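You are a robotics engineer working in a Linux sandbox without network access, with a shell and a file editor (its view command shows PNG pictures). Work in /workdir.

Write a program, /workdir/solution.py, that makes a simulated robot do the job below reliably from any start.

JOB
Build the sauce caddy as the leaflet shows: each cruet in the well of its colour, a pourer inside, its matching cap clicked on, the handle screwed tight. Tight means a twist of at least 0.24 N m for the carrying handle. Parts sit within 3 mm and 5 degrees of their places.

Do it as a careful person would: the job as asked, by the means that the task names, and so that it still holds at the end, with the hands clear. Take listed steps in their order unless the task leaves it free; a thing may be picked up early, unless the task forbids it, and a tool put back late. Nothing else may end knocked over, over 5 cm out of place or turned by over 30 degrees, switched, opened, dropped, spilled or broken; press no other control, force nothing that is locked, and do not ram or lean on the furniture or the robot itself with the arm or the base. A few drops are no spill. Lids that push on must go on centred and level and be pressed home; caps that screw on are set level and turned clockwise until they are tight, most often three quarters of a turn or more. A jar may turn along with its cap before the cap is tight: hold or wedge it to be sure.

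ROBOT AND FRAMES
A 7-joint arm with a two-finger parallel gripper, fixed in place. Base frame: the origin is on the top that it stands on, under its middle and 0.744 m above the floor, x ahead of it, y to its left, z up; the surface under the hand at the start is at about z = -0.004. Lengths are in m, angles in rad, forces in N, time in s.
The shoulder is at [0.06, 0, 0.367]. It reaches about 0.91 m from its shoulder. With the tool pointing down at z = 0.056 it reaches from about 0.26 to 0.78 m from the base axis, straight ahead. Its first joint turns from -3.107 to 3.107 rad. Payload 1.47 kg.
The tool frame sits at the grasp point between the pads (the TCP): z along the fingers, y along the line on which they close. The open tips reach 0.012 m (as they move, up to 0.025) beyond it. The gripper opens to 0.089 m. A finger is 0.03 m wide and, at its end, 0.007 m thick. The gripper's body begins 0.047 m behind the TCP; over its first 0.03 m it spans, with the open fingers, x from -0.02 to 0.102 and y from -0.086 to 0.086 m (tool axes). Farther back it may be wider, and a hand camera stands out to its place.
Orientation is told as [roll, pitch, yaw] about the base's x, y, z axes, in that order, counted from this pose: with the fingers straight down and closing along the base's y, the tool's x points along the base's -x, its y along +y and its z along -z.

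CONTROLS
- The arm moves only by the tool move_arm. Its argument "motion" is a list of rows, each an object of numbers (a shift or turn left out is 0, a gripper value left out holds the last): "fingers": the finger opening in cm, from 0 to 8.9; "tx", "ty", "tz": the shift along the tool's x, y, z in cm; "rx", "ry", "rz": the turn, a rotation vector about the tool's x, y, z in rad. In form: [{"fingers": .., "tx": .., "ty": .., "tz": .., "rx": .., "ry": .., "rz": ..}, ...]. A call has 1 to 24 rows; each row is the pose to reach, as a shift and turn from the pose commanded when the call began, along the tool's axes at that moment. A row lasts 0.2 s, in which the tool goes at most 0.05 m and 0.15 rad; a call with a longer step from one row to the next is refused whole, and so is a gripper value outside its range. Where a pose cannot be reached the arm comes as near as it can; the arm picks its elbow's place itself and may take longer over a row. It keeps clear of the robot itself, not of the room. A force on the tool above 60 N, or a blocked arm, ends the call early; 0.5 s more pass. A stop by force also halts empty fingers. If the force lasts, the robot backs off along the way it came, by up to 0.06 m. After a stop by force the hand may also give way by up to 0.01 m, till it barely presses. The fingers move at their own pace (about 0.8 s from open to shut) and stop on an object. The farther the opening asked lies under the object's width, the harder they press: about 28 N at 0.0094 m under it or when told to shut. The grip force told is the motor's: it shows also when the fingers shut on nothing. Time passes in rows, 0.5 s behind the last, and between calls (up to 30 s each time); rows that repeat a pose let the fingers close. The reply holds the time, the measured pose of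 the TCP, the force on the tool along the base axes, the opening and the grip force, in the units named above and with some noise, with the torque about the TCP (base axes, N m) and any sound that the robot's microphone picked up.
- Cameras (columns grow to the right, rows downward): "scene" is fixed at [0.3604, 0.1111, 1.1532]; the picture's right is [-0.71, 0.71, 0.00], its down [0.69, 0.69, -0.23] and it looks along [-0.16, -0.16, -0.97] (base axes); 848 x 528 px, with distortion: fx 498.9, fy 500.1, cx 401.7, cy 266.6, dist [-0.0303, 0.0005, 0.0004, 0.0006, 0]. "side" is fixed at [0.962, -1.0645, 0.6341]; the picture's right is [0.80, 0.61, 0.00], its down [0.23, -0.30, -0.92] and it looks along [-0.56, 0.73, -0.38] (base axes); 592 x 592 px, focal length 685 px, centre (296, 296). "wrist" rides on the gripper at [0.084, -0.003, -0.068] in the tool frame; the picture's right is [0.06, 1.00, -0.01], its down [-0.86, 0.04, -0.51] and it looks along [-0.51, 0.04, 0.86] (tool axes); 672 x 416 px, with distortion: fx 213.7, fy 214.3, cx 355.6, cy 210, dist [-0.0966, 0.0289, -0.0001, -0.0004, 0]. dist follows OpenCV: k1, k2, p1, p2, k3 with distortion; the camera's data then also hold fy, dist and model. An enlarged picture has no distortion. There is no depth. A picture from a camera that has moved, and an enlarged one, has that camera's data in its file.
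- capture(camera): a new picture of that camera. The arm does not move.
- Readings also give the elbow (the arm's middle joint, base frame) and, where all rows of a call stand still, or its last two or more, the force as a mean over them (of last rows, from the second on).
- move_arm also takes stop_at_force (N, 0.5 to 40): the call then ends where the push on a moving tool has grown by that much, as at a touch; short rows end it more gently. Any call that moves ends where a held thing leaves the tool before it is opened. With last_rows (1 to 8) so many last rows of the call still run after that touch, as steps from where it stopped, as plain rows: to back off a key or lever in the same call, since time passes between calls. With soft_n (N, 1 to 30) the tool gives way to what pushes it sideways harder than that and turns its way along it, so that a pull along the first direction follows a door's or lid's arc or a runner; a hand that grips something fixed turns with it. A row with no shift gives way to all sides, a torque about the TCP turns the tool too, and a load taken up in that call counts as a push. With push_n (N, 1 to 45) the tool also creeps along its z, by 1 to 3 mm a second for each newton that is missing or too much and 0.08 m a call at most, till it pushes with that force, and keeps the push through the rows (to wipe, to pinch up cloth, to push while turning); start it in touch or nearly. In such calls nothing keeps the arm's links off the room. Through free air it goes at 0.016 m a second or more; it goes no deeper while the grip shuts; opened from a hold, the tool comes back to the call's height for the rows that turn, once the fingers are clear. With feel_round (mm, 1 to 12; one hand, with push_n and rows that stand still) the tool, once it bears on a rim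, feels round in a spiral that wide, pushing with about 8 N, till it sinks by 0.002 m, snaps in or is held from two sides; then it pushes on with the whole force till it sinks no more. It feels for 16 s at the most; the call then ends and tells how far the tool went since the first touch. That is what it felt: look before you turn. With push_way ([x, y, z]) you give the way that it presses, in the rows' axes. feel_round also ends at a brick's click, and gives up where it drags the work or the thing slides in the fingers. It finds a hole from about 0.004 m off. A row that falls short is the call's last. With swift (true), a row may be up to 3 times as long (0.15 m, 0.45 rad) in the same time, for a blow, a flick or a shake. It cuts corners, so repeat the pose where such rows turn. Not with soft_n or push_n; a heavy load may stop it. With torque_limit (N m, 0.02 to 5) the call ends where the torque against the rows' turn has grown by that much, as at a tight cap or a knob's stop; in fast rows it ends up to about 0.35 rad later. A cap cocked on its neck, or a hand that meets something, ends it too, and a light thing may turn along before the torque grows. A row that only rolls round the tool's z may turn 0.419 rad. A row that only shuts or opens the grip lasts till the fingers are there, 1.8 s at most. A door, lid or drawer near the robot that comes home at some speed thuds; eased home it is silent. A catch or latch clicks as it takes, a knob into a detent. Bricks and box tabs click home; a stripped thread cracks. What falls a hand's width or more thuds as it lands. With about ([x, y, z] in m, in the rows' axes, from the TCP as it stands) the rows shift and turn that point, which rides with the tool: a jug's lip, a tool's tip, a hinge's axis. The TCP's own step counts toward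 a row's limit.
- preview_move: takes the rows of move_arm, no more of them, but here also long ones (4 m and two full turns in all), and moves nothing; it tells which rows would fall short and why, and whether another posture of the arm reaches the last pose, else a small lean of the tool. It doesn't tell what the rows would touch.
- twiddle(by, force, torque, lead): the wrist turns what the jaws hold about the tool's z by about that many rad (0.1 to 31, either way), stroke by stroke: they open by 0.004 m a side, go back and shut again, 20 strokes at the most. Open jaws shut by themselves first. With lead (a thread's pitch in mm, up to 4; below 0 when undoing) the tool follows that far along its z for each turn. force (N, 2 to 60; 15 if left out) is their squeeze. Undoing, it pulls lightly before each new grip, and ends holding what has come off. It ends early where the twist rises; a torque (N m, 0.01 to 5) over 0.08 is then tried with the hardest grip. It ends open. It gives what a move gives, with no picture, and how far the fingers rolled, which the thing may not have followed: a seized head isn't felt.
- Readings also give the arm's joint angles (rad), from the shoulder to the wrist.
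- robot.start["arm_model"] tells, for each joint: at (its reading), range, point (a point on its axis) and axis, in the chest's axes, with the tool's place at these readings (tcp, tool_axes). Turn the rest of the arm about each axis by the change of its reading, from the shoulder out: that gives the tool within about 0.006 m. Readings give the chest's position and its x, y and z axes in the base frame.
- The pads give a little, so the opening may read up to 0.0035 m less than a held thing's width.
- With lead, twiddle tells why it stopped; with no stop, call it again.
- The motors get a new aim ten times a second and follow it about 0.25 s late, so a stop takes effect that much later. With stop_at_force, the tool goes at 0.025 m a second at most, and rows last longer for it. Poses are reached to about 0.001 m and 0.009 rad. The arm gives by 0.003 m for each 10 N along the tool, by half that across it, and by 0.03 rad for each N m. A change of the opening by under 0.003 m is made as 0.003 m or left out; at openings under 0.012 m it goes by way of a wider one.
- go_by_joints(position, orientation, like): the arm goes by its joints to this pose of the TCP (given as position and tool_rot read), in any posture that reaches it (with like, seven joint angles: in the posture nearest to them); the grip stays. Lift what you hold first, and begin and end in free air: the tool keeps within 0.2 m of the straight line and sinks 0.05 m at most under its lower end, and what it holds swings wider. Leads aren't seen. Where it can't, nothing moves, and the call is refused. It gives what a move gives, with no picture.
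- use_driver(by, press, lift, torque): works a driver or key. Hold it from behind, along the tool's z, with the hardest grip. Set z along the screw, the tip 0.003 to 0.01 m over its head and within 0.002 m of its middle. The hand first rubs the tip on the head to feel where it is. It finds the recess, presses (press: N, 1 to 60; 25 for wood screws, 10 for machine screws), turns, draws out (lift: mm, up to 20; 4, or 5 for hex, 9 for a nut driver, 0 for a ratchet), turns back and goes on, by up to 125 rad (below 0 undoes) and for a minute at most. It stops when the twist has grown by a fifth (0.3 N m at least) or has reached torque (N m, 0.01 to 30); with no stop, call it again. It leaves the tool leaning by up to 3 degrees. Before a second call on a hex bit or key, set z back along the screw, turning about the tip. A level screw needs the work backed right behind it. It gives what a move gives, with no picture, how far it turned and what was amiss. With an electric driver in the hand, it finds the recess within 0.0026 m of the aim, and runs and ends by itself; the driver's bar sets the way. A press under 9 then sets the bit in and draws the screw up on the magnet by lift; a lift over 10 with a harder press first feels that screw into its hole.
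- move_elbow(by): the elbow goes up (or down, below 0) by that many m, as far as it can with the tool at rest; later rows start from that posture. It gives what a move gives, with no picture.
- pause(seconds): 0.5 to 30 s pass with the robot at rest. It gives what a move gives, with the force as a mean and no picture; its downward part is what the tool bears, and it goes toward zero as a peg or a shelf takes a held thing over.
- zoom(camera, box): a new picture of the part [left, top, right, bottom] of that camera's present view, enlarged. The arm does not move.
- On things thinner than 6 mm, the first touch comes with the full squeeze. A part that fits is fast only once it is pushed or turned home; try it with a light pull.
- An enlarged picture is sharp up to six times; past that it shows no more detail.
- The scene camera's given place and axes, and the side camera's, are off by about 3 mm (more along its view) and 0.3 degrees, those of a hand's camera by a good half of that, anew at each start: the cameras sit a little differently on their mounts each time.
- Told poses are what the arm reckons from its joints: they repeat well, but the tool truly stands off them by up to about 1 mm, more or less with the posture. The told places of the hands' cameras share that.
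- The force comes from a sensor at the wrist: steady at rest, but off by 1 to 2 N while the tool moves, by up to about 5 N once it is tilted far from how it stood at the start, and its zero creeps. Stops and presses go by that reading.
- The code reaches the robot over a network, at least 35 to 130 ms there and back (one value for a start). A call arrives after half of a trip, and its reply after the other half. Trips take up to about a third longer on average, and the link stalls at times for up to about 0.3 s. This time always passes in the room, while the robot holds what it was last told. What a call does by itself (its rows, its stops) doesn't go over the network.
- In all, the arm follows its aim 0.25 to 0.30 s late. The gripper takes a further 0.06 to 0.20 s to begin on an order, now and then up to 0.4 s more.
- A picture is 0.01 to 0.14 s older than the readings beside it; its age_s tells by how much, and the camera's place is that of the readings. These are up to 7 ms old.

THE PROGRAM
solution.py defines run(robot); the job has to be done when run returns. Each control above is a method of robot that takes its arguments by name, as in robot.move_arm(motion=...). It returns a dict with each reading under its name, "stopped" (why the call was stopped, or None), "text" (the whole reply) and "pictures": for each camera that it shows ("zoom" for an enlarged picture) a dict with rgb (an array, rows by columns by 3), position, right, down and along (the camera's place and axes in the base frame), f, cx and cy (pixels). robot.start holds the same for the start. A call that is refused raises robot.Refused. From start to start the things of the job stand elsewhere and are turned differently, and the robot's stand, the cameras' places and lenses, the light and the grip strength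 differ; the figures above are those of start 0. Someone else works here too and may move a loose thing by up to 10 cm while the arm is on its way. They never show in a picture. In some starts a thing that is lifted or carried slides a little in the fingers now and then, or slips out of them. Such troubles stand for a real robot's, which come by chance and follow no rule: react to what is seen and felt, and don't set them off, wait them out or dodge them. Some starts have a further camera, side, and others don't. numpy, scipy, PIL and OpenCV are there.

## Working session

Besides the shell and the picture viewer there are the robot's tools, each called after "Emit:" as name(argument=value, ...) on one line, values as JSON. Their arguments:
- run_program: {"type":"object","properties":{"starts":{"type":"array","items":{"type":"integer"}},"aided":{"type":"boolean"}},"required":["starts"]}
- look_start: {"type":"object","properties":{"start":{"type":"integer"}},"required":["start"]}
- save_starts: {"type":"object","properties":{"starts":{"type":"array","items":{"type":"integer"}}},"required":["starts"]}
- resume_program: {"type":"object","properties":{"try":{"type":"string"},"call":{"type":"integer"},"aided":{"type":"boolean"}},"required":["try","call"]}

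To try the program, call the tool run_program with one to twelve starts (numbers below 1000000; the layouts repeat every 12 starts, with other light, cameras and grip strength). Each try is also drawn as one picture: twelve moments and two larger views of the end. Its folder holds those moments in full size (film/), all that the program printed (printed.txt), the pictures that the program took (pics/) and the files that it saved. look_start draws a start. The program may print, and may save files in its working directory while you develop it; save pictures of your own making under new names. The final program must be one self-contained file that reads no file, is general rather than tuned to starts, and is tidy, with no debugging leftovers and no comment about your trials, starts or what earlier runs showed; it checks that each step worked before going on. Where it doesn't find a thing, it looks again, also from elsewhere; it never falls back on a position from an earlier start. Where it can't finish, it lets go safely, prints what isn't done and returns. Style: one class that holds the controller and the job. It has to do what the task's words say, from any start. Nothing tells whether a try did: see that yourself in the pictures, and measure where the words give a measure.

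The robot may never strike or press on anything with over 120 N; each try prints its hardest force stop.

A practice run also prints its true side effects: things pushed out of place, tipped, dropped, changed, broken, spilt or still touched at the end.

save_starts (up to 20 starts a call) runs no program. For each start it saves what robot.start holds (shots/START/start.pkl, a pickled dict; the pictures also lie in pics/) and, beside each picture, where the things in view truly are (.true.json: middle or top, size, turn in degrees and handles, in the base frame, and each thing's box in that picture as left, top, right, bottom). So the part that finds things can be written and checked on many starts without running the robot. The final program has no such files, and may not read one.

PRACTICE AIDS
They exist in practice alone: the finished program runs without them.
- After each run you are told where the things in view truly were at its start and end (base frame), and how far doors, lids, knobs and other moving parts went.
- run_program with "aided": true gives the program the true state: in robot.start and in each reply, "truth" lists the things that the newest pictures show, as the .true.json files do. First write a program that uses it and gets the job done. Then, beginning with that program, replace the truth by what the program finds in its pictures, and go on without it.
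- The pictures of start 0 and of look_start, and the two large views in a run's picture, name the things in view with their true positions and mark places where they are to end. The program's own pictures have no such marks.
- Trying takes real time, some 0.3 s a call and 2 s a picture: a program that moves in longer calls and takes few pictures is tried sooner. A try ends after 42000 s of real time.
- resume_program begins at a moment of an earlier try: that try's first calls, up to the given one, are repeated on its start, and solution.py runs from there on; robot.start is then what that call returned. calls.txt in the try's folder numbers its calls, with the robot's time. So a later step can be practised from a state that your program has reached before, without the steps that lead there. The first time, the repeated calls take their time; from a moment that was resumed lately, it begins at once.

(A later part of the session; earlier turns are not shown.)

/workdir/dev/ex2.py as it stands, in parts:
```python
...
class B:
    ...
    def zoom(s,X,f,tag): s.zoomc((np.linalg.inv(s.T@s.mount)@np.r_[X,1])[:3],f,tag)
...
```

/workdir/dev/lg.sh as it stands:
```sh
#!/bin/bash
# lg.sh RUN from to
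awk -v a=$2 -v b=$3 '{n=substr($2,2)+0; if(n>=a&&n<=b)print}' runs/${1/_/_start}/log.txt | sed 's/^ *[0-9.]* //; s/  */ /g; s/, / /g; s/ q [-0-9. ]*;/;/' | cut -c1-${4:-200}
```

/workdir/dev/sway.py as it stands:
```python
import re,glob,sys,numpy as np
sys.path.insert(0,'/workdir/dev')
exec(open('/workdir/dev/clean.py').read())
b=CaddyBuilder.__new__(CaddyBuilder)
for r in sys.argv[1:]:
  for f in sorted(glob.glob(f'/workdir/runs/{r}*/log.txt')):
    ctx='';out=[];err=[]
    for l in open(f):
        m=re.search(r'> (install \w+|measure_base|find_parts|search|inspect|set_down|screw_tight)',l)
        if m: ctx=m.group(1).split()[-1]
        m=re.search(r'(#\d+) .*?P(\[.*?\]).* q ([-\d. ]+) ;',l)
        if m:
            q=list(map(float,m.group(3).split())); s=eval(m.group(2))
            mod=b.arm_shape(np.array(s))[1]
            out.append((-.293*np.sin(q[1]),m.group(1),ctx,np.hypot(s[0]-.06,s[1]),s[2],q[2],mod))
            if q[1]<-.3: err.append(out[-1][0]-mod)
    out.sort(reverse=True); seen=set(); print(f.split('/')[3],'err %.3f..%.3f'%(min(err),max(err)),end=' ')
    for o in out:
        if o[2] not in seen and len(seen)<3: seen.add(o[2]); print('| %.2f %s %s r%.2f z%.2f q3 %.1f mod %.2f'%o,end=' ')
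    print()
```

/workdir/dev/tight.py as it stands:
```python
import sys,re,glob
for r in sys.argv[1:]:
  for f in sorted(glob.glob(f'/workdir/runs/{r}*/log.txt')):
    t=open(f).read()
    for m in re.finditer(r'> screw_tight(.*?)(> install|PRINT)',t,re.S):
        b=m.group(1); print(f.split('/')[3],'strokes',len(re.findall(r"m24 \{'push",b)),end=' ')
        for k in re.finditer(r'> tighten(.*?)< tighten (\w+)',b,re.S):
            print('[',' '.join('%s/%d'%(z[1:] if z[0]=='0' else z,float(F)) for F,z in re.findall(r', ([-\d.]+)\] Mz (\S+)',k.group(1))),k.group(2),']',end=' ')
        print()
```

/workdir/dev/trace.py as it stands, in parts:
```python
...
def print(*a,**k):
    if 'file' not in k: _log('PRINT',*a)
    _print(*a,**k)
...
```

```bash
cd /workdir && cat src/30_vision.py
```

```text
    # ------------------------------------------------------------------ pictures

    def view_of(self, picture):
        """A picture with its camera and its colour gradients."""
        told = np.eye(4)
        told[:3] = np.column_stack([picture[key] for key in ("right", "down", "along", "position")])
        rgb = np.ascontiguousarray(picture["rgb"], np.uint8)
        slopes = self.slopes(rgb)
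        grain = max(19.0, float(np.median(np.linalg.norm(slopes[0][::3, ::3], axis=2))))
        return SimpleNamespace(
            rgb=rgb, slopes=np.int16(slopes), grain=grain, field=self.edge_field(slopes, grain),
            told=told, tool=self.tool, gap=self.gap,
            focal=np.array([picture["f"], picture.get("fy", picture["f"])]),
            centre=np.array([picture["cx"], picture["cy"]]) - 0.5,
            dist=picture.get("dist"), size=np.array(rgb.shape[1::-1]))

    def look(self, point, span):
        """An enlarged picture of the wrist camera that is about span (m) high at the point."""
        whole = self.first_view
        point = self.apply(whole.tool @ np.linalg.inv(self.tool), point)
        power = np.clip(whole.size[1] / span / self.pixels_per_metre(whole, point), 1.05, 6)
        half = whole.size / power / 2
        middle = np.clip(self.project(whole, point), half, whole.size - half)
        reply = self.robot.zoom(camera="wrist", box=np.r_[middle - half, middle + half].tolist())
        return self.view_of(reply["pictures"]["zoom"])

    @staticmethod
    def slopes(rgb):
        """The colour gradients along the columns and the rows, in 64ths of a level for each pixel."""
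        smooth = cv2.GaussianBlur(np.float32(rgb), (0, 0), 0.7)
        return [cv2.Scharr(smooth, cv2.CV_32F, dx, 1 - dx, scale=2) for dx in (1, 0)]

    @staticmethod
    def edge_field(slopes, grain):
        """Per pixel, how plain an edge is (0 to 1) times the cosine and sine of twice its normal's angle."""
        gx, gy = slopes
        xx, yy, xy = (gx * gx).sum(2), (gy * gy).sum(2), (gx * gy).sum(2)
        size = np.sqrt(xx + yy)
        ridge = np.clip(size - cv2.GaussianBlur(size, (0, 0), 2.5) - 0.5 * grain, 0, None)
        plain = ridge / (ridge + 1.5 * grain + 0.1 * size) / (xx + yy + 1e-6)
        return cv2.GaussianBlur(np.dstack([(xx - yy) * plain, 2 * xy * plain]), (0, 0), 0.6)

    @staticmethod
    def sample(image, pixels):
        """The image's values at a (rows, columns, 2) array of pixel places."""
        return np.float32(cv2.remap(image, np.float32(pixels), None, cv2.INTER_LINEAR, borderMode=cv2.BORDER_REPLICATE))

    def camera(self, view):
        return view.told @ self.mount_fix

    def project(self, view, points, camera=None):
        camera = self.camera(view) if camera is None else camera
        local = (points - camera[:3, 3]) @ camera[:3, :3]
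        flat = local[..., :2] / np.maximum(local[..., 2:], 1e-3)
        if view.dist is not None:
            r2 = np.minimum((flat ** 2).sum(-1, keepdims=True), 4.0)
            flat = flat * (1 + r2 * (view.dist[0] + r2 * view.dist[1]))
        return flat * view.focal + view.centre

    def in_sight(self, view, points):
        """Which points lie inside the picture and are not hidden by the hand."""
        pixels = self.project(view, points)
        seen = ((pixels > 3) & (pixels < view.size - 4)).all(-1)
        to_tool = np.linalg.inv(view.tool)
        eye = self.apply(to_tool, self.camera(view)[:3, 3])
        rays = self.apply(to_tool, points) - eye + 1e-9
        for low, high in self.finger_boxes(view.gap):
            a, b = (low - 0.001 - eye) / rays, (high + 0.001 - eye) / rays
            enter, leave = np.minimum(a, b).max(-1), np.maximum(a, b).min(-1)
            seen &= ~((enter < leave) & (enter < 1) & (leave > 0))
        return seen

    # ------------------------------------------------------------------ edge models

    @staticmethod
    def solid_edges(solid, eye, pitch):
        """Points and directions along a solid's rims and its outline as seen from the eye (mm)."""
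        origin = np.array([*solid.get("at", (0, 0)), 0.0])
        eye = eye - origin
        points, ways = [], []
        profile = np.array([(0, solid["wall"][0][1]), *solid["wall"], (0, solid["wall"][-1][1])])
        bends = [(*profile[k], np.diff(profile[k - 1:k + 2], axis=0)) for k in range(1, len(profile) - 1)
                 if np.linalg.norm(profile[k] - solid["rims"], axis=1).min() > 5.5 and profile[k, 1] > 20]
        for radius, height, faces in [(*rim, None) for rim in solid["rims"]] + bends:
            angle = np.linspace(0, 2 * np.pi, max(12, int(2 * np.pi * radius / pitch)), endpoint=False)
            if faces is not None:
                outward = eye[0] * np.cos(angle) + eye[1] * np.sin(angle) - radius
                below, above = (dz * outward - dr * (eye[2] - height) for dr, dz in faces)
                angle = angle[below * above < 0]
            cos, sin = np.cos(angle), np.sin(angle)
            points.append(np.column_stack([radius * cos, radius * sin, np.full_like(cos, height)]))
            ways.append(np.column_stack([-sin, cos, 0 * cos]))
        for (r0, z0), (r1, z1) in zip(solid["wall"], solid["wall"][1:]):
            if z1 - z0 < 2:
                continue
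            grazing = (r0 + (r1 - r0) / (z1 - z0) * (eye[2] - z0)) / (np.hypot(*eye[:2]) + 1e-6)
            if abs(grazing) < 1:
                count = int(np.ceil((z1 - z0) * np.hypot(*eye[:2]) / np.linalg.norm(eye) / pitch))
                share = (np.arange(count)[:, None] + 0.5) / count
                for angle in np.arctan2(eye[1], eye[0]) + np.array([-1, 1]) * np.arccos(grazing):
                    a, b = (np.array([r * np.cos(angle), r * np.sin(angle), z]) for r, z in ((r0, z0), (r1, z1)))
                    points.append(a + share * (b - a))
                    ways.append(np.tile((b - a) / np.linalg.norm(b - a), (count, 1)))
        return np.vstack(points) + origin, np.vstack(ways)

    @staticmethod
    def hidden_by(kind, points, eye, skin=-0.15):
        """Which points a part hides from the eye; both in its own frame (mm)."""
        rays = eye - points
        rays /= np.linalg.norm(rays, axis=1, keepdims=True)
        steps = np.r_[0.8, 1.5, 2.5, np.arange(4, 30, 2.0), np.arange(30, 170, 4.0)]
        path = (points[:, None] + rays[:, None] * steps[:, None]).reshape(-1, 3)
        inside = np.zeros(len(path), bool)
        for solid in SHAPES[kind]:
            wall, (x, y) = np.array(solid["wall"]), solid.get("at", (0, 0))
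            near = np.flatnonzero((path[:, 2] > wall[0, 1] - skin) & (path[:, 2] < wall[-1, 1] + skin))
            radius, height = np.hypot(path[near, 0] - x, path[near, 1] - y), path[near, 2]
            solid_there = radius < np.interp(height, wall[:, 1], wall[:, 0]) + skin
            if "bore" in solid:
                bore = np.array(solid["bore"])
                solid_there &= radius > np.interp(height, bore[:, 1], bore[:, 0], -1, -1) - skin
            inside[near[solid_there]] = True
        return inside.reshape(len(points), len(steps)).any(1)

    def pieces(self, part):
        """A part by itself or, for the base, with all that has been put on it."""
        riders = [rider for rider in self.parts if part.kind == "base" and rider.seat is not None]
        return [part] + [SimpleNamespace(kind=rider.kind, pose=part.pose @ rider.seat) for rider in riders]

    def edges_seen(self, view, part, others=()):
        """The edge points of a part that the view can show, their directions (part's frame, m) and their share."""
        unit = self.scale * 1e-3
        lens = self.camera(view)[:3, 3]
        pieces = self.pieces(part)
        others = [other for other in others if part.kind != "base" or other.seat is None]
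        points, ways, count = [], [], 0
        for piece in pieces:
            eye = self.apply(np.linalg.inv(piece.pose), lens) / unit
            pitch = max(2.5 * np.linalg.norm(eye) / view.focal[0], 3.0 if len(SHAPES[part.kind]) > 1 else 0.7)
            own, along = map(np.vstack, zip(*(self.solid_edges(s, eye, pitch) for s in SHAPES[piece.kind])))
            keep = ~self.hidden_by(piece.kind, own, eye)
            count += keep.sum()
            world = self.apply(piece.pose, own * unit)
            keep &= self.in_sight(view, world)
            for other in pieces + others:
                if other is not piece and keep.any() and np.linalg.norm((other.pose - piece.pose)[:2, 3]) < 0.13:
                    inverse = np.linalg.inv(other.pose)
                    keep[keep] = ~self.hidden_by(other.kind, self.apply(inverse, world[keep]) / unit,
                                                 self.apply(inverse, lens) / unit, skin=0.3)
            points.append(world[keep])
            ways.append(along[keep] @ piece.pose[:3, :3].T)
        points = self.apply(np.linalg.inv(part.pose), np.vstack(points))
        return points, np.vstack(ways) @ part.pose[:3, :3], len(points) / max(count, 1)

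    def pixels_per_metre(self, view, point):
        camera = self.camera(view)
        return view.focal[0] / max(0.02, (point - camera[:3, 3]) @ camera[:3, 2])

    def drawn(self, view, poses, points, ways):
        """Pixels and unit normals of a part's edges, for one pose or a stack of them."""
        turn = np.swapaxes(poses[..., :3, :3], -1, -2)
        world = points @ turn + poses[..., None, :3, 3]
        pixels = self.project(view, world)
        along = self.project(view, world + 1e-4 * ways @ turn) - pixels
        return pixels, along[..., ::-1] * [1, -1] / (np.linalg.norm(along, axis=-1, keepdims=True) + 1e-12)

    def rate_poses(self, view, poses, points, ways, step):
        """How well each of many poses, about step (m) apart, lies on the picture's edges."""
        thin = slice(None, None, len(points) // 250 + 1)
        pixels, normals = self.drawn(view, poses, points[thin], ways[thin])
        blur = 0.4 * step * self.pixels_per_metre(view, self.apply(poses[0], points.mean(0)))
        field = self.sample(cv2.GaussianBlur(view.field, (0, 0), blur) if blur > 0.7 else view.field, pixels)
        nx, ny = normals[..., 0], normals[..., 1]
        return (field[..., 0] * (nx * nx - ny * ny) + field[..., 1] * 2 * nx * ny).mean(1)

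    def match_edges(self, view, pose, points, ways, reach):
        """Looks across each model edge, about as far as reach (m), for the picture's edge."""
        pixels, normals = self.drawn(view, pose, points, ways)
        along = normals[:, ::-1] * [-1, 1]
        span = max(1.5, reach * self.pixels_per_metre(view, self.apply(pose, points.mean(0))))
        steps = np.arange(-np.ceil(span) - 3, np.ceil(span) + 4)
        probes = pixels[:, None] + normals[:, None] * steps[:, None]
        gx, gy = (sum(self.sample(slope, probes + k * along[:, None]) for k in (-1.5, 0, 1.5)) / 3
                  for slope in view.slopes)
        across, lengthwise = (np.linalg.norm(gx * way[:, None, :1] + gy * way[:, None, 1:], axis=2)
                              for way in (normals, along))
        before, middle, after = across[:, 2:-4], across[:, 3:-3], across[:, 4:-2]
        plain = np.clip((middle - np.minimum(across[:, :-6], across[:, 6:])) / view.grain - 0.7, 0, None)
        plain = plain / (plain + 1.5)
        plain *= (middle >= before) & (middle > after) & (lengthwise[:, 3:-3] < 0.5 * middle)
        merit = plain * middle ** 0.25 * np.exp(-(steps[3:-3] / span) ** 2)
        pick = np.arange(len(points)), merit.argmax(1)
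        bend = np.minimum(before[pick] - 2 * middle[pick] + after[pick], -1e-6)
        offsets = steps[3:-3][pick[1]] + np.clip(0.5 * (before[pick] - after[pick]) / bend, -0.5, 0.5)
        return SimpleNamespace(view=view, points=points, normals=normals,
                               pixels=pixels + normals * offsets[:, None],
                               weights=plain[pick] / (1 + (offsets / (0.7 * span)) ** 4))

    @staticmethod
    def solve(matches, draw, slack, values=None):
        """Least squares for the values that put draw(values, match) on the matched edges.

        slack is each value's expected spread about zero.
        """
        slack = np.asarray(slack, float)
        values = np.zeros(len(slack)) if values is None else values
        for _ in range(2):
            normal, pull = np.eye(len(slack)), -values / slack
            for match in matches:
                miss, *nudged = (((match.pixels - draw(values + nudge, match)) * match.normals).sum(1)
                                 for nudge in [0, *np.diag(slack / 100)])
                slope = (miss - np.array(nudged)) * 100
                normal += (slope * match.weights / 9) @ slope.T
                pull += (slope * match.weights / 9) @ miss
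            values = values + np.linalg.solve(normal, pull) * slack
        return values

    def fit(self, view, part, search=0.006, rise=0.0, tilt=0.0, others=(), trials=None, level=0.005):
        """Fits a part near its pose and gives a copy with the new pose and a score from 0 to 1.

        search is how far to slide it level first (unless trial poses are given); rise (m) and
        tilt (rad) are how far its height and its axis are expected to be off.
        """
        found = SimpleNamespace(**{**vars(part), "score": 0.0, "shown": 0.0, "match": None})
        others = [other for other in others if other is not part]
        points, ways, _ = self.edges_seen(view, found, others)
        if len(points) < 12:
            return found
        step = max(0.0007, search / 10)
        if trials is None:
            offsets = np.arange(-round(search / step), round(search / step) + 1) * step
            trials = np.tile(part.pose, (len(offsets) ** 2, 1, 1))
            trials[:, :2, 3] += np.reshape(np.meshgrid(offsets, offsets), (2, -1)).T
        found.pose = start = trials[self.rate_poses(view, trials, points, ways, step).argmax()]
        points, ways, found.shown = self.edges_seen(view, found, others)
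        if len(points) < 12:
            return found
        pivot = self.apply(start, points.mean(0))

        def moved(values):
            return self.frame(pivot + values[:3], values[3:]) @ self.frame(-pivot) @ start

        spin = 0.1 if len(SHAPES[part.kind]) > 1 or abs(start[2, 2]) < 0.9 else 0.0
        values = None
        for reach in (0.0015, 0.001, 0.001, 0.0006, 0.0006):
            values = self.solve([self.match_edges(view, found.pose, points, ways, reach)],
                                lambda x, _: self.project(view, self.apply(moved(x), points)),
                                np.array([level, level, rise, tilt, tilt, spin]) + 1e-6, values)
            found.pose = moved(values)
        found.match = self.match_edges(view, found.pose, points, ways, 0.0007)
        found.score = float(found.match.weights.mean())
        return found

    def fit_mount(self, pose, sightings):
        """The wrist camera's true seat, the kit's size and the base's pose, from several fits of the base."""

        def draw(values, match):
            camera = self.camera(match.view) @ self.frame(values[7:10], values[10:])
            placed = pose @ self.frame(values[:3], values[3:6])
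            return self.project(match.view, self.apply(placed, match.points * (1 + values[6])), camera)

        values = self.solve([sighting.match for sighting in sightings], draw,
                            [0.01] * 3 + [0.002, 0.002, 0.05, 0.03] + [0.002] * 3 + [0.004] * 3)
        self.mount_fix = self.mount_fix @ self.frame(values[7:10], values[10:])
        self.scale *= 1 + values[6]
        return pose @ self.frame(values[:3], [0, 0, values[5]])

    # ------------------------------------------------------------------ finding parts

    def resting(self, kind, place, yaw=0.0, tilt=0.0):
        """The pose of a part that rests on the table with the middle of its axis over a place."""
        wall = np.vstack([solid["wall"] for solid in SHAPES[kind]]) * self.scale * 1e-3
        pose = self.frame(turn=yaw * UP) @ self.frame(turn=(0, tilt, 0))
        pose[:2, 3] = place[:2] - pose[:2, 2] * wall[:, 1].max() / 2
        pose[2, 3] = self.table + (wall[:, 0] * np.sin(tilt) - wall[:, 1] * np.cos(tilt)).max()
        return pose

    def length(self, kind):
        return max(solid["wall"][-1][1] for solid in SHAPES[kind]) * self.scale * 1e-3

    def middle(self, part):
        return self.apply(part.pose, UP * self.length(part.kind) / 2)

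    def ring_round(self, part, radius):
        """Points on the table round a part."""
        angle = np.linspace(0, 2 * np.pi, 24, endpoint=False)
        return [*self.middle(part)[:2], self.table] + radius * np.column_stack([np.cos(angle), np.sin(angle), 0 * angle])

    def unexplained(self, view, others):
        """A mask of the picture without the parts that are known."""
        mask = np.ones(view.rgb.shape[:2], np.uint8)
        for other in others:
            pixels = self.project(view, self.surface(other))
            if other.kind != "guard" and abs(pixels).max() < 1e4:
                cv2.fillConvexPoly(mask, cv2.convexHull(np.int32(pixels.round())), 0)
        return cv2.erode(mask, np.ones((5, 5)))

    def likely_poses(self, view, kind, rest, around, radius, count, others=()):
        """The best places for a resting part, by matching its edges in the picture laid flat."""
        tilt, level = np.radians(rest[0]), self.table + rest[1] * self.scale * 1e-3
        lens, unit = self.camera(view)[:3, 3], self.scale * 1e-3
        ticks = np.linspace(-radius, radius, 60)
        area = np.column_stack([np.reshape(np.meshgrid(ticks, ticks), (2, -1)).T + around[:2], np.full(3600, level)])
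        area = area[self.in_sight(view, area)]
        if len(area) < 9:
            return []
        centre = area.mean(0)
        cell = np.clip(1 / self.pixels_per_metre(view, centre), 0.001, 0.002)
        xs, ys = (np.arange(area[:, k].min() - 0.05, area[:, k].max() + 0.05, cell) for k in (0, 1))
        pixels = self.project(view, np.dstack([*np.meshgrid(xs, ys), np.full((len(ys), len(xs)), level)]))
        field = self.edge_field(self.slopes(self.sample(view.rgb, pixels)), view.grain)
        field *= ((pixels > 1) & (pixels < view.size - 2)).all(-1, keepdims=True)
        field *= self.sample(self.unexplained(view, others), pixels)[..., None]
        lying = 0 < rest[0] < 180
        field = cv2.GaussianBlur(field, (0, 0), 1.2 if lying or len(SHAPES[kind]) > 1 else 0.6)
        yaws = (np.arange(0, 2 * np.pi, 0.1) if lying else
                np.arange(0, FIFTH, 0.04) if len(SHAPES[kind]) > 1 else np.zeros(1))
        best, best_yaw = np.zeros((2, *field.shape[:2]))
        for yaw in yaws:
            pose = self.resting(kind, centre, yaw, tilt)
            eye = self.apply(np.linalg.inv(pose), lens) / unit
            points, ways = map(np.vstack, zip(*(self.solid_edges(s, eye, 1.0) for s in SHAPES[kind])))
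            points, ways = self.apply(pose, points * unit), ways @ pose[:3, :3].T
            keep = abs(points[:, 2] - level) < (0.7 * rest[1] if lying else 2) * unit
            a, b = (lens[:2] + (p - lens)[:, :2] * (level - lens[2]) / (p[:, 2:] - lens[2])
                    for p in (points[keep], points[keep] + 1e-4 * ways[keep]))
            twice = 2 * np.arctan2(*(b - a).T[::-1])
            cells = np.round((a - centre[:2]) / cell).astype(int)
            half = abs(cells).max()
            response = 0
            for channel, wave in enumerate((-np.cos(twice), -np.sin(twice))):
                kernel = np.zeros((2 * half + 1, 2 * half + 1), np.float32)
                np.add.at(kernel, (cells[:, 1] + half, cells[:, 0] + half), wave / len(wave))
                response = response + cv2.filter2D(field[..., channel], -1, kernel, borderType=cv2.BORDER_CONSTANT)
            best_yaw[response > best] = yaw
            best = np.maximum(best, response)
        best *= np.hypot(*np.meshgrid(xs - around[0], ys - around[1])) < radius
        rows, columns = np.nonzero((best == ndimage.maximum_filter(best, int(0.016 / cell))) & (best > 0.03))
        return [self.resting(kind, np.array([xs[columns[k]], ys[rows[k]]]), best_yaw[rows[k], columns[k]], tilt)
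                for k in np.argsort(-best[rows, columns])[:count]]

    @staticmethod
    def tint(rgb):
        return np.log(np.float32(rgb) + 20) @ np.array([[1, 0.5, 1 / 3], [-1, 0.5, 1 / 3], [0, -1, 1 / 3]], np.float32)

    def paint(self, view, part, well=None):
        """A part's colour (or that of a well's ring) against the table, as in PAINTS."""
        unit = self.scale * 1e-3
        circles = ([(24.8, 26), (26.3, 23), (21.8, 22)] if part.kind == "base" else
                   [(21, 40), (21, 25), (17, 53.6), (14, 57.3)] if part.kind == "cruet" else
                   [(16, 12), (16, 20), (16, 27), (14, 33), (14.5, 0)])
        angle = np.linspace(0, 2 * np.pi, 36, endpoint=False)
        x, y = (0, 0) if well is None else WELLS[well]
        points = np.vstack([np.column_stack([x + r * np.cos(angle), y + r * np.sin(angle), z + 0 * angle])
                            for r, z in circles])
        eye = self.apply(np.linalg.inv(part.pose), self.camera(view)[:3, 3]) / unit
        world = self.apply(part.pose, points * unit)
        keep = ~self.hidden_by(part.kind, points, eye) & self.in_sight(view, world)
        if keep.sum() < 10:
            return np.full(3, np.nan)
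        own = np.median(self.sample(view.rgb, self.project(view, world[keep])[None])[0], axis=0)
        beside = self.project(view, self.ring_round(part, (100 if part.kind == "base" else 45) * unit))
        return self.tint(own) - self.tint(np.median(self.sample(view.rgb, beside[None])[0], axis=0))

    def appraise(self, views, seed, others):
        """A sighting as rated by all views that have it in sight, with its colours and how plain each edge point is."""
        fits = [self.fit(view, seed, 0.0025, others=others) for view in views
                if self.in_sight(view, self.middle(seed)[None])[0]]
        fits = sorted((fit for fit in fits if fit.shown > 0.5), key=lambda fit: -fit.score)
        wells = {"base": range(5), "cruet": [None], "cap": [None]}.get(seed.kind, [])
        paints = [[self.paint(fit.match.view, fit, well) for well in wells] for fit in fits[:3]]
        return SimpleNamespace(
            kind=seed.kind, pose=seed.pose, colour=None, seat=None, lost=False,
            paint=np.ma.filled(np.ma.median(np.ma.masked_invalid(paints), axis=0), 0) if wells and fits else None,
            score=np.average([0.4] + [fit.score for fit in fits[:3]], weights=[0.3] + [fit.shown for fit in fits[:3]]),
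            weights=np.concatenate([[], *(fit.match.weights for fit in fits)]))

    def sightings(self, views, kind, rests, around, radius, count, others=()):
        """Where the views show a part of a kind, best first."""
        seeds = [self.fit(view, SimpleNamespace(kind=kind, pose=pose), 0.002, others=others)
                 for view in views for rest in rests
                 for pose in self.likely_poses(view, kind, rest, around, radius, count, others)]
        found = []
        for seed in sorted(seeds, key=lambda seed: -seed.score * seed.shown ** 0.5):
            if seed.score > 0.38 and seed.shown > 0.5 and not any(
                    np.linalg.norm(self.middle(seed) - self.middle(other)) < 0.008
                    and seed.pose[:3, 2] @ other.pose[:3, 2] > 0.96 for other in found):
                found.append(self.appraise(views, seed, others))
        return sorted(found, key=lambda part: -part.score)
```

```bash
cd /workdir && cat src/40_survey.py; cat dev/build.sh dev/st.sh dev/v.py; dev/st.sh 020; python3 dev/tight.py 020; python3 dev/sway.py 020
```

```text
    # ------------------------------------------------------------------ taking stock

    def look_wide(self):
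        """Two pictures that together cover the table on one side of the hand."""
        camera = self.tool @ np.linalg.inv(self.first_view.tool) @ self.first_view.told
        return [self.look(self.apply(camera, (side, -0.19, 1)), 0.83) for side in (-0.42, 0.42)]

    def overview(self, position, twist):
        self.cruise(self.path(self.stance(self.tool), np.array([*position[:2], LOOKOUT_HEIGHT, twist, 0])))
        return self.look_wide()

    def find_base(self, position):
        """Finds the base, and roughly the kit's size, by looking round from over a place."""
        for twist in (0.0, 1.5, 2.9, -1.5):
            best = []
            for view in self.overview(position, twist):
                for self.scale in np.arange(0.88, 1.13, 0.04):
                    for pose in self.likely_poses(view, "base", RESTS["base"][0], position, 0.5, 1):
                        base = self.fit(view, SimpleNamespace(kind="base", pose=pose), 0.002, rise=0.01)
                        best.append((base.score * min(1, base.shown + 0.3), self.scale, base))
            merit, self.scale, base = max(best, key=lambda entry: entry[0], default=(0, 1.0, None))
            if merit > 0.5:
                return base
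        raise RuntimeError("the base was not found")

    def measure_base(self):
        """Views the base from all sides, which also tells the table's height and the camera's true seat."""
        position = self.tool[:3, 3]
        for _ in range(4):
            base = self.find_base(position)
            position, views = base.pose[:3, 3], []
            for distance, twist, lean in ((0.28, -1.2, 0), (0.16, -2.2, 0.3), (0.1, -1, 0), (0.13, 0, -0.4),
                                          (0.16, 1, 0), (0.1, 2.2, 0.3), (0.28, 1.5, 0)):
                pose = self.backed(self.tool_pose(position + 0.045 * UP, twist, lean), distance)
                self.cruise(self.path(self.stance(self.tool), self.stance(pose)))
                views.append(self.look(position + 0.02 * UP, 0.22))
                seen = self.fit(views[-1], base, 0.012, rise=0.01, tilt=0.01)
                if seen.score < PLAIN["base"]:
                    break
            else:
                for search in (0.012, 0.004, 0.002):
                    fits = [self.fit(view, base, search, rise=0.01, tilt=0.01) for view in views]
                    base.pose = self.fit_mount(base.pose, fits)
                fits = [self.fit(view, base, 0.002) for view in views]
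                if max(np.linalg.norm((fit.pose - base.pose)[:3, 3]) for fit in fits) < 0.0015:
                    self.table = base.pose[2, 3]
                    self.base = self.appraise(views, base, ())
                    self.parts, self.wells = [self.base], dict(zip(self.name_colours(self.base.paint), WELLS))
                    return
        raise RuntimeError("the base could not be measured")

    @staticmethod
    def name_colours(paints):
        """Gives each of five paints another of the five colours."""
        misfit = ((np.vstack(paints)[:, None] - [PAINTS[colour] for colour in COLOURS]) ** 2).sum(2)
        return [COLOURS[k] for k in linear_sum_assignment(misfit)[1]]

    def overlap(self, one, other):
        """Whether two parts would take up the same piece of the table."""
        one, other = (cv2.convexHull(self.surface(part)[:, :2].astype(np.float32) * 1e3) for part in (one, other))
        return cv2.intersectConvexConvex(one, other)[0] > 0.2 * min(map(cv2.contourArea, (one, other)))

    def find_parts(self):
        """Finds all loose parts and tells their colours apart."""
        views, middle = [], self.bearing(self.base.pose[:3, 3])
        for aside, twist in ((-0.65, 1.57), (-0.65, -1.57), (0, -1.57), (0, 1.57), (0.7, 1.57), (0.7, -1.57)):
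            views += self.overview(SHOULDER + 0.38 * np.array([np.cos(middle + aside), np.sin(middle + aside)]), twist)
        missing, seen = self.sort_out(views)
        self.map_bare_table(views)
        views.clear()
        self.map_work_area()
        for kind in missing:
            part = SimpleNamespace(kind=kind, pose=self.base.pose, colour=None, seat=None, lost=True, paint=None)
            hints = [hint for hint in seen if hint.kind == kind and self.may_be(part, hint)]
            if not any(self.inspect(part, spot) for spot in self.promising_spots(hints)[:3]):
                self.search(part, nearby=False)
            self.parts.append(part)
            self.map_work_area()
        for kind in ("cruet", "cap"):
            five = [part for part in self.parts if part.kind == kind]
            for part, colour in zip(five, self.name_colours([part.paint for part in five])):
                part.colour = colour

    def sort_out(self, views):
        """Takes the best sightings that can all be true at once; gives the kinds still missing and all sightings."""
        missing = [kind for kind, _ in STEPS]
        seen = [part for kind in HANDLING for part in self.sightings(
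            views, kind, RESTS[kind][:1], self.base.pose[:3, 3], 0.7, missing.count(kind) + 2)]
        for part in sorted(seen, key=lambda part: -part.score - 0.1 * (part.kind in ("handle", "cruet"))):
            if part.kind in missing and part.score > PLAIN[part.kind] and not any(
                    self.overlap(part, other) for other in self.parts):
                self.parts.append(part)
                missing.remove(part.kind)
        return missing, seen

    def map_work_area(self):
        """Notes the area over which the kit lies, and where in it the hand has room."""
        self.work_area = ConvexHull(np.r_[self.obstacles()[:, :2], [SHOULDER]]).equations
        places = np.array([SHOULDER + radius * np.array([np.cos(angle), np.sin(angle)])
                           for radius in np.arange(0.31, 0.53, 0.035) for angle in np.arange(-2, 2, 0.035 / radius)])
        beyond = self.beyond_work_area(places)
        self.roomy_places = places[beyond <= max(-0.05, np.sort(beyond)[15])]

    def map_bare_table(self, views):
        """Keeps of some views only what in them looks like the table round the parts."""
        tints = (self.tint(cv2.blur(view.rgb, (5, 5))) for view in views)
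        if not self.overviews:
            beside = np.vstack([self.ring_round(part, 0.1 if part is self.base else 0.04) for part in self.parts])
            self.table_tints = np.vstack([self.tint(self.sample(
                cv2.blur(view.rgb, (5, 5)), self.project(view, beside)[None])[0][self.in_sight(view, beside)])
                for view in views])
        usual = np.median(self.table_tints, axis=0)
        spread = np.maximum(5 * np.median(abs(self.table_tints - usual), axis=0), [0.04, 0.06, 0.2])
        for view, tint in zip(views, tints):
            bare = np.uint8(cv2.blur(np.float32((abs(tint - usual) < spread).all(2)), (15, 15)) > 0.8)
            self.overviews.append(SimpleNamespace(**{**vars(view), "rgb": None, "slopes": None, "field": None}, bare=bare))
#!/bin/bash
# build.sh [final]
cd /workdir
python3 - "$1" <<'P'
import sys,glob
s='\n'.join(open(f).read().rstrip('\n')+'\n' for f in sorted(glob.glob('src/*.py')))
open('dev/clean.py','w').write(s)
if sys.argv[1]!='final': s+=open('dev/trace.py').read()
if sys.argv[1] not in('','final'): s+=open(sys.argv[1]).read()
open('solution.py','w').write(s); compile(s,'solution.py','exec'); print(len(s.split('\n')),'lines')
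P
#!/bin/bash
# st.sh RUN : statistics of a batch
python3 - "$@" <<'P'
import sys,re,glob,numpy as np
S={}
for r in sys.argv[1:]:
  for f in sorted(glob.glob(f'/workdir/runs/{r}*/log.txt')):
    n=f.split('/')[3].replace('start',''); t=open(f).read()
    def add(k,v,c): S.setdefault(k,[]).append((float(v),n+c))
    for c,k,s,z,a in re.findall(r'(#\d+) +SEATED (\w+) (\S+) \[\S+ \S+ (\S+)\] (\S+)',t): add(('seat score',k),s,c); add(('seat dz',k),z,c); add(('seat tilt',k),a,c)
    for c,w,k,z in re.findall(r'(#\d+) +(SHORT|FELT) (\w+) \[\S+ \S+ (\S+)\]',t): add((w,k),z,c)
    for c,k,s in re.findall(r'confirm view(\d+) (\w+) (\S+)',t):
        if float(s)>.22: add(('confirm',k),s,':'+c)
    H={}
    for c,k,s in re.findall(r'fit view(\d+) (\w+) held (\S+)',t): H[c,k]=max(H.get((c,k),0),float(s))
    for (c,k),s in H.items(): add(('held',k),s,':'+c)
    for c,s in re.findall(r'(#\d+) +POSE P.* (\S+)\n',t): add(('cost',''),s,c)
    for c,F in re.findall(r'(#\d+) .*, ([-\d.]+)\] Mz.*heard: snap',t): add(('snapF',''),F,c)
    for c,q in re.findall(r'(#\d+) .* q ([-\d. ]+) ;',t):
        q=list(map(float,q.split()))
        if 3<=int(n.split('_')[1])%12<=8: add(('elbow y (wall)',''),.3*np.sin(q[1])*np.sin(q[0]),c)
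for k in sorted(S):
    v=sorted(S[k]); print(*k,len(v),'med %.2f'%v[len(v)//2][0],*(['min %.2f %s'%v[0]] if k[0] not in('seat tilt','cost','elbow y (wall)') else []),*(['max %.2f %s'%v[-1]] if k[0] not in('confirm','held','seat score') else []))
P
import sys,os; os.environ['OMP_NUM_THREADS']='1'; sys.path.insert(0,'/workdir/dev')
from common import *
exec(open('/workdir/dev/clean.py').read())
np.set_printoptions(precision=3,suppress=True,linewidth=200)
_C={}
def views(run):
    if run not in _C: _C[run]=pickle.load(open(glob.glob(f'/workdir/runs/{run.replace("_","_start")}/views.pkl')[0],'rb'))
    return _C[run]
def state(run,n):
    d=views(run)[n]; b=CaddyBuilder.__new__(CaddyBuilder); b.tool=d['tool']; b.gap=d['gap']; b.mount_fix=d['fix']; b.scale=d['scale']; b.table=d['table']; b.held=None
    b.parts=[]
    for k,c,P,h,seat in d['parts']:
        b.parts.append(SimpleNamespace(kind=k,colour=c,pose=P,seat=seat))
        if h: b.held=b.parts[-1]; b.grip=np.linalg.inv(b.tool)@P
    b.base=b.parts[0] if b.parts else None; b.log=lambda *a:None
    v=b.view_of(dict(d,rgb=cv2.imdecode(d['rgb'],1))); v.fits=d['fits']; v.n=n
    return b,v
def overlay(b,v,parts,z=1.5,others=()):
    im=cv2.resize(v.rgb[:,:,::-1].astype(np.uint8),None,fx=z,fy=z,interpolation=cv2.INTER_CUBIC)
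    for p in parts:
        P,W,_=b.edges_seen(v,p,others)
        for u in (b.project(v,b.apply(p.pose,P))+.5)*z-.5: cv2.circle(im,(int(u[0]*16),int(u[1]*16)),10,(255,0,255),-1,cv2.LINE_AA,4)
    return im
def grid(ims,cols,out='/tmp/v.png'):
    while len(ims)%cols: ims.append(ims[0]*0)
    cv2.imwrite(out,np.vstack([np.hstack(ims[i:i+cols]) for i in range(0,len(ims),cols)]))
if __name__=='__main__':
    ims=[]; A=[(a.split(':')[0],n) for a in sys.argv[1:] for n in a.split(':')[1].split(',')]
    z=1.4 if len(A)==1 else 1 if len(A)<5 else .7
    for run,n in A:
        b,v=state(run,int(n.rstrip('r')))
        im=overlay(b,v,[] if n[-1]=='r' else [SimpleNamespace(kind=f[0],pose=f[2]) for f in v.fits],z)
        cv2.putText(im,f'{run}:{n} '+' '.join('%.2f'%f[3] for f in v.fits),(5,18),0,.55,(0,255,255),2); ims.append(im)
    grid(ims,1 if len(A)==1 else 2 if len(A)<5 else 3)
FELT cap 3 med 0.36 min -0.20 020_132#623 max 1.60 020_134#692
SHORT cap 47 med 1.52 min -2.78 020_153#687 max 7.90 020_134#690
SHORT cruet 50 med -0.01 min -1.07 020_154#132 max 1.52 020_134#101
SHORT guard 10 med -0.26 min -0.75 020_152#274 max 0.19 020_148#275
SHORT handle 9 med 7.30 min 5.16 020_152#306 max 8.72 020_148#301
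SHORT pourer 44 med 2.73 min 0.11 020_152#468 max 4.60 020_147#425
SHORT sleeve 10 med 0.28 min -1.76 020_153#79 max 0.83 020_133#75
confirm base 401 med 0.59 min 0.23 020_137:73
confirm cap 82 med 0.84 min 0.70 020_137:166
confirm cruet 103 med 0.73 min 0.55 020_133:51
confirm guard 22 med 0.92 min 0.89 020_133:65
confirm handle 26 med 0.67 min 0.57 020_148:82
confirm pourer 96 med 0.86 min 0.74 020_153:99
confirm sleeve 21 med 0.87 min 0.78 020_148:22
cost  405 med 2.73 max 32.55 020_137#258
elbow y (wall)  2099 med -0.02 max 0.19 020_148#418
seat dz cap 40 med 0.19 min -1.98 020_153#783 max 1.33 020_133#769
seat dz cruet 50 med -0.55 min -1.32 020_153#214 max 0.81 020_133#217
seat dz guard 10 med -0.39 min -0.96 020_134#244 max -0.07 020_148#279
seat dz handle 18 med 5.65 min 0.74 020_137#409 max 7.90 020_148#306
seat dz pourer 44 med 0.18 min -0.88 020_154#517 max 1.29 020_152#444
seat dz sleeve 10 med -1.09 min -3.69 020_153#83 max 0.19 020_132#84
seat score cap 40 med 0.77 min 0.59 020_153#783
seat score cruet 50 med 0.80 min 0.63 020_134#190
seat score guard 10 med 0.88 min 0.84 020_132#259
seat score handle 18 med 0.67 min 0.56 020_134#354
seat score pourer 44 med 0.87 min 0.33 020_152#497
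seat score sleeve 10 med 0.86 min 0.79 020_148#84
seat tilt cap 40 med 0.01 max 0.06 020_153#783
seat tilt cruet 50 med 0.00 max 0.01 020_149#190
seat tilt guard 10 med 0.00 max 0.00 020_152#278
seat tilt handle 18 med 0.01 max 0.02 020_154#282
seat tilt pourer 44 med 0.01 max 0.02 020_132#522
seat tilt sleeve 10 med 0.01 max 0.02 020_153#83
snapF  40 med 25.20 min -0.60 020_132#654 max 42.20 020_133#704
020_start132 strokes 16 [ -0.04/4 -0.12/12 .27/12 .25/11 .26/11 .28/9 .29/8 .19/15 .22/14 .12/14 .16/11 .17/11 .31/12 .34/11 .38/12 .42/12 True ] 
020_start133 strokes 14 [ -0.11/6 -0.09/13 .15/11 .19/11 .22/11 .17/11 .28/11 .30/12 .36/12 .36/11 .37/12 .47/11 True ] 
020_start134 strokes 14 [ -0.02/5 -0.06/11 .15/10 .16/10 .20/10 .23/10 .24/10 .26/10 .35/10 .39/10 .37/10 True ] 
020_start137 strokes 15 [ -0.10/6 -0.08/11 .11/11 .16/11 .19/11 .22/11 .26/11 .30/11 .28/11 .33/11 .33/10 .39/11 .46/10 True ] 
020_start147 strokes 14 [ -0.08/6 .07/16 .06/13 -0.12/11 -0.06/12 .02/14 -0.07/12 .20/11 .01/8 -0.07/15 .35/17 .42/18 .48/18 True ] 
020_start148 strokes 18 [ -0.08/6 -0.13/11 .15/11 .18/11 .20/11 .22/11 .31/11 .34/11 .32/11 .45/11 .37/11 True ] 
020_start152 strokes 14 [ .01/9 .14/9 .14/9 .20/10 .22/10 .22/10 .27/10 .26/8 .19/17 .37/17 .41/15 True ] 
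020_start153 strokes 15 [ -0.09/8 .07/9 .11/8 -0.05/19 .15/14 .09/19 .22/15 .27/18 .25/16 .26/17 .41/17 .46/17 True ] 
020_start154 strokes 17 [ -0.09/8 -0.04/14 .11/14 .13/14 .16/14 .16/14 .21/14 .23/14 .25/13 .27/14 .32/13 .31/14 .35/13 .40/10 .42/10 True ] 
020_start132 err -0.013..0.187 | 0.17 #680 cap r0.19 z0.24 q3 -0.4 mod 0.15 | 0.14 #8 measure_base r0.32 z0.32 q3 0.1 mod 0.15 | 0.14 #581 inspect r0.29 z0.21 q3 0.5 mod 0.13 
020_start133 err -0.010..0.041 | 0.17 #667 cap r0.28 z0.22 q3 -0.4 mod 0.15 | 0.14 #8 measure_base r0.32 z0.32 q3 0.0 mod 0.15 | 0.14 #468 pourer r0.26 z0.18 q3 0.1 mod 0.13 
020_start134 err -0.014..0.036 | 0.17 #8 measure_base r0.32 z0.32 q3 -0.4 mod 0.15 | 0.17 #621 cap r0.27 z0.21 q3 -0.4 mod 0.15 | 0.14 #433 pourer r0.24 z0.21 q3 -0.1 mod 0.13 
020_start137 err -0.013..0.492 | 0.29 #460 pourer r0.42 z0.13 q3 -1.5 mod -0.06 | 0.14 #9 measure_base r0.33 z0.33 q3 -0.1 mod 0.14 | 0.14 #745 cap r0.18 z0.20 q3 0.1 mod 0.13 
020_start147 err -0.011..0.301 | 0.25 #355 screw_tight r0.36 z0.16 q3 -1.6 mod 0.01 | 0.21 #403 pourer r0.26 z0.19 q3 -1.0 mod 0.14 | 0.14 #7 measure_base r0.33 z0.35 q3 0.2 mod 0.14 
020_start148 err -0.010..0.022 | 0.14 #98 cruet r0.15 z0.17 q3 0.0 mod 0.14 | 0.14 #9 measure_base r0.33 z0.33 q3 -0.1 mod 0.14 | 0.14 #4  r0.33 z0.35 q3 0.2 mod 0.14 
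020_start149 err -0.006..0.023 | 0.14 #9 measure_base r0.33 z0.33 q3 -0.1 mod 0.14 | 0.14 #4  r0.33 z0.35 q3 0.2 mod 0.14 | 0.14 #309 search r0.33 z0.33 q3 0.1 mod 0.14 
020_start152 err -0.009..0.250 | 0.23 #370 screw_tight r0.37 z0.13 q3 -1.7 mod -0.02 | 0.17 #592 inspect r0.32 z0.33 q3 0.4 mod 0.15 | 0.14 #9 measure_base r0.33 z0.34 q3 -0.2 mod 0.14 
020_start153 err -0.012..0.048 | 0.17 #405 screw_tight r0.28 z0.21 q3 -0.7 mod 0.14 | 0.17 #174 cruet r0.22 z0.18 q3 -0.4 mod 0.15 | 0.14 #9 measure_base r0.32 z0.32 q3 -0.0 mod 0.15 
020_start154 err -0.013..0.120 | 0.19 #358 screw_tight r0.30 z0.17 q3 -1.2 mod 0.08 | 0.14 #9 measure_base r0.32 z0.33 q3 -0.0 mod 0.15 | 0.14 #737 cap r0.29 z0.24 q3 0.2 mod 0.14 
```

```bash
cd /workdir && dev/lg.sh 020_152 484 498 230; echo; dev/lg.sh 020_147 345 358 200; echo; dev/lg.sh 020_137 455 462 200
```

```text
#484 fit view124 pourer 0.64 shown 0.80 d [-0.4 0.0 -1.2] rot [0.01 -0.014 -0.0]
#484 fit view124 pourer 0.63 shown 0.80 d [-0.3 0.0 -1.3] rot [0.014 -0.02 0.0]
#484 > insert P[-0.044 -0.032 0.079 0.298 3.142] True
#485 POSE P[0.261 -0.362 0.103 -0.15 -0.021] cost 2.7303 2.7303
#486 . m9 P[0.124 -0.506 0.102 -1.477 -0.002] g21.7 F [-0.9 0.7 -0.5] Mz 0.01; 
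#487 . m7 P[0.192 -0.434 0.119 -0.826 -0.005] g21.7 F [-0.3 0.4 -0.2] Mz 0.00; 
#488 . m7 P[0.26 -0.362 0.137 -0.146 -0.019] g21.7 F [-0.3 1.1 0.1] Mz 0.00; 
#489 confirm view125 base 0.63 shown 0.38 d [0.1 0.0 -0.4] yaw -0.004
#490 fit view126 pourer 0.62 shown 0.80 d [0.4 0.4 -0.7] rot [-0.008 -0.006 -0.0]
#490 fit view126 pourer 0.62 shown 0.80 d [0.4 0.3 -0.7] rot [-0.012 -0.009 -0.0]
#490 fit view126 cruet 0.69 shown 0.77 d [-0.7 0.3 -0.0] rot [0.0 0.0 0.0]
#491 . m1 P[0.26 -0.362 0.129 -0.151 -0.026] g21.7 F [-0.4 0.7 0.2] Mz 0.00; 
#492 . m1 {'stop_at_force': 6} P[0.26 -0.362 0.116 -0.142 -0.028] g21.7 F [0.0 0.3 -0.2] Mz 0.00; 
#493 . m7 {'stop_at_force': 5} P[0.26 -0.363 0.104 -0.144 -0.035] g21.7 F [-0.3 0.4 0.0] Mz 0.00; STOP stopped in row 6: the force
#493 SHORT pourer [-0.0805 -0.3755 0.7309]
#493 < insert True
#494 . m1 P[0.26 -0.363 0.104 -0.144 -0.035] g33.9 F [-0.7 0.5 -0.7] Mz 0.01; 
#495 . m3 P[0.259 -0.362 0.164 -0.143 -0.035] g33.9 F [-0.4 0.5 0.0] Mz 0.00; 
#496 confirm view127 base 0.65 shown 0.44 d [-0.4 0.4 0.0] yaw 0.004
#497 fit view128 pourer 0.30 shown 0.91 d [-0.4 -0.3 -0.4] rot [-0.001 0.017 0.0]
#497 fit view128 pourer 0.33 shown 0.91 d [-0.1 -0.9 -0.2] rot [-0.001 0.017 0.0]
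#497 fit view128 pourer 0.26 shown 0.71 d [-0.1 -0.2 -1.8] rot [0.001 0.003 0.0]
#497 SEATED pourer 0.3318 [-0.0814 -0.9061 -0.2316] 0.0169
#497 PRINT Trying again: the pourer is not in its seat.
#497 > back_off
#498 . m4 P[0.259 -0.362 0.232 -0.144 -0.035] g33.9 F [-0.6 1.0 -0.6] Mz 0.00; 
#498 > search pourer/None@[260.0 -360.4 70.1]

#345 . m2 {'stop_at_force': 8} P[0.28 -0.286 0.158 -2.012 0.007] g54.8 F [0.7 0.2 0.6] Mz -0.01; 
#346 . m1 P[0.28 -0.286 0.158 -2.012 0.007] g35.2 F [0.4 0.1 1.0] Mz 0.00; 
#347 . m24 {'push_n': 3 'torque_limit': 0.1} P[0.28 -0.286 0.158 -0.443 0.007] g35.2 F [-0.5 0.4 1.8] Mz 0.01; 
#348 . m24 {'push_n': 3 'torque_limit': 0.1} P[0.28 -0.286 0.157 1.133 -0.005] g35.2 F [-0.5 -2.3 5.4] Mz -0.03; 
#349 . m1 P[0.28 -0.285 0.156 1.134 -0.013] g54.8 F [0.6 0.2 0.5] Mz -0.01; 
#350 . m3 P[0.28 -0.285 0.206 1.132 -0.005] g54.8 F [0.7 0.4 0.4] Mz -0.01; 
#351 . m8 P[0.281 -0.284 0.206 -2.008 0.009] g54.8 F [0.9 0.4 0.6] Mz -0.02; 
#352 confirm view94 base 0.62 shown 0.51 d [-0.0 0.2 -0.3] yaw 0.007
#353 . m1 {'stop_at_force': 8} P[0.28 -0.285 0.193 -2.007 -0.005] g54.8 F [0.6 0.2 0.5] Mz -0.01; 
#354 . m2 {'stop_at_force': 8} P[0.281 -0.286 0.157 -2.008 0.002] g54.8 F [1.0 0.0 0.4] Mz -0.02; 
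#355 . m1 P[0.28 -0.286 0.157 -2.008 0.002] g35.2 F [-0.8 1.5 1.1] Mz 0.01; 
#356 . m24 {'push_n': 3 'torque_limit': 0.1} P[0.28 -0.286 0.157 -0.439 0.0] g35.2 F [0.0 -1.8 0.5] Mz -0.02; 
#357 . m24 {'push_n': 3 'torque_limit': 0.1} P[0.28 -0.286 0.156 0.054 -0.009] g34.8 F [3.2 -2.0 0.5] Mz -0.07; STOP stopped in row 9: the torque grew by the amount asked; the commanded pose is now th
#357 > tighten 9
#358 . m1 P[0.28 -0.286 0.156 0.057 -0.01] g34.8 F [-4.1 1.6 6.8] Mz -0.08; 

#455 POSE P[0.25 -0.326 0.104 1.949 0.019] cost 2.9697 2.9697
#456 . m1 P[0.124 -0.513 0.105 -2.403 0.002] g22.0 F [0.6 0.0 0.1] Mz -0.02; 
#457 . m20 P[0.168 -0.447 0.117 -0.883 -0.002] g22.0 F [0.4 0.0 0.1] Mz -0.02; 
#458 . go_by_joints P[0.168 -0.447 0.117 -0.883 -0.002] g22.0 F [0.3 -0.3 0.2] Mz -0.02; 
#459 . m18 P[0.209 -0.387 0.128 0.532 0.004] g22.0 F [0.6 -0.1 0.0] Mz -0.03; 
#460 . go_by_joints P[0.21 -0.387 0.128 0.531 0.002] g22.0 F [0.3 0.0 0.2] Mz -0.03; 
#461 . m18 P[0.251 -0.326 0.138 1.953 0.019] g22.0 F [0.3 0.1 0.0] Mz -0.02; 
#462 . go_by_joints P[0.25 -0.326 0.138 1.952 0.019] g22.0 F [0.2 0.0 0.2] Mz -0.02; 
```

View /workdir/runs/021_start152/m.png

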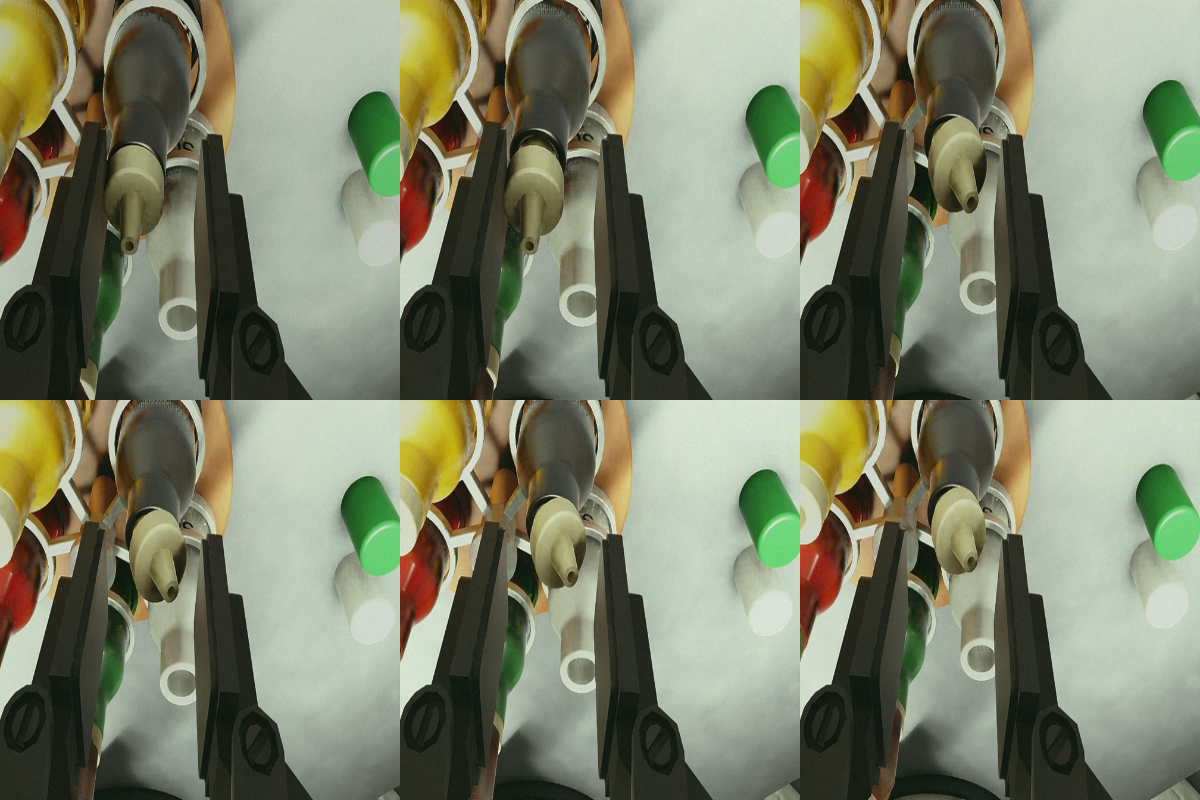

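```bash
cd /workdir && cat solution.py | tail -30
```

```text
import numpy as np, cv2
def run(robot):
    ims=[]
    def snap():
        r=robot.zoom(camera="wrist",box=[290,190,430,330]); ims.append(cv2.resize(r["pictures"]["zoom"]["rgb"][:,:,::-1],(400,400)))
    print(robot.start["text"][:300])
    r=robot.move_arm(motion=[{"fingers":3.37}]); print(r["position"],r["contact_force"],r["grip_width"]); snap()
    for k in range(5):
        r=robot.move_arm(motion=[{"tz":-0.4}]); print(r["position"],r["contact_force"]); snap()
    cv2.imwrite("m.png",np.vstack([np.hstack(ims[:3]),np.hstack(ims[3:])]))
```

```bash
cd /workdir && cat > solution.py <<'E'
import numpy as np, cv2
def run(robot):
    ims=[]
    def snap():
        r=robot.zoom(camera="wrist",box=[310,210,390,290]); ims.append(cv2.resize(r["pictures"]["zoom"]["rgb"][:,:,::-1],(400,400)))
    snap()
    for f in (2.6,3.0,3.37,3.8,4.3):
        r=robot.move_arm(motion=[{"fingers":f}]); print(r["position"],r["contact_force"],r["moment"],r["grip_width"]); snap()
    cv2.imwrite("m.png",np.vstack([np.hstack(ims[:3]),np.hstack(ims[3:])]))
E
```

```text
(no output)
```

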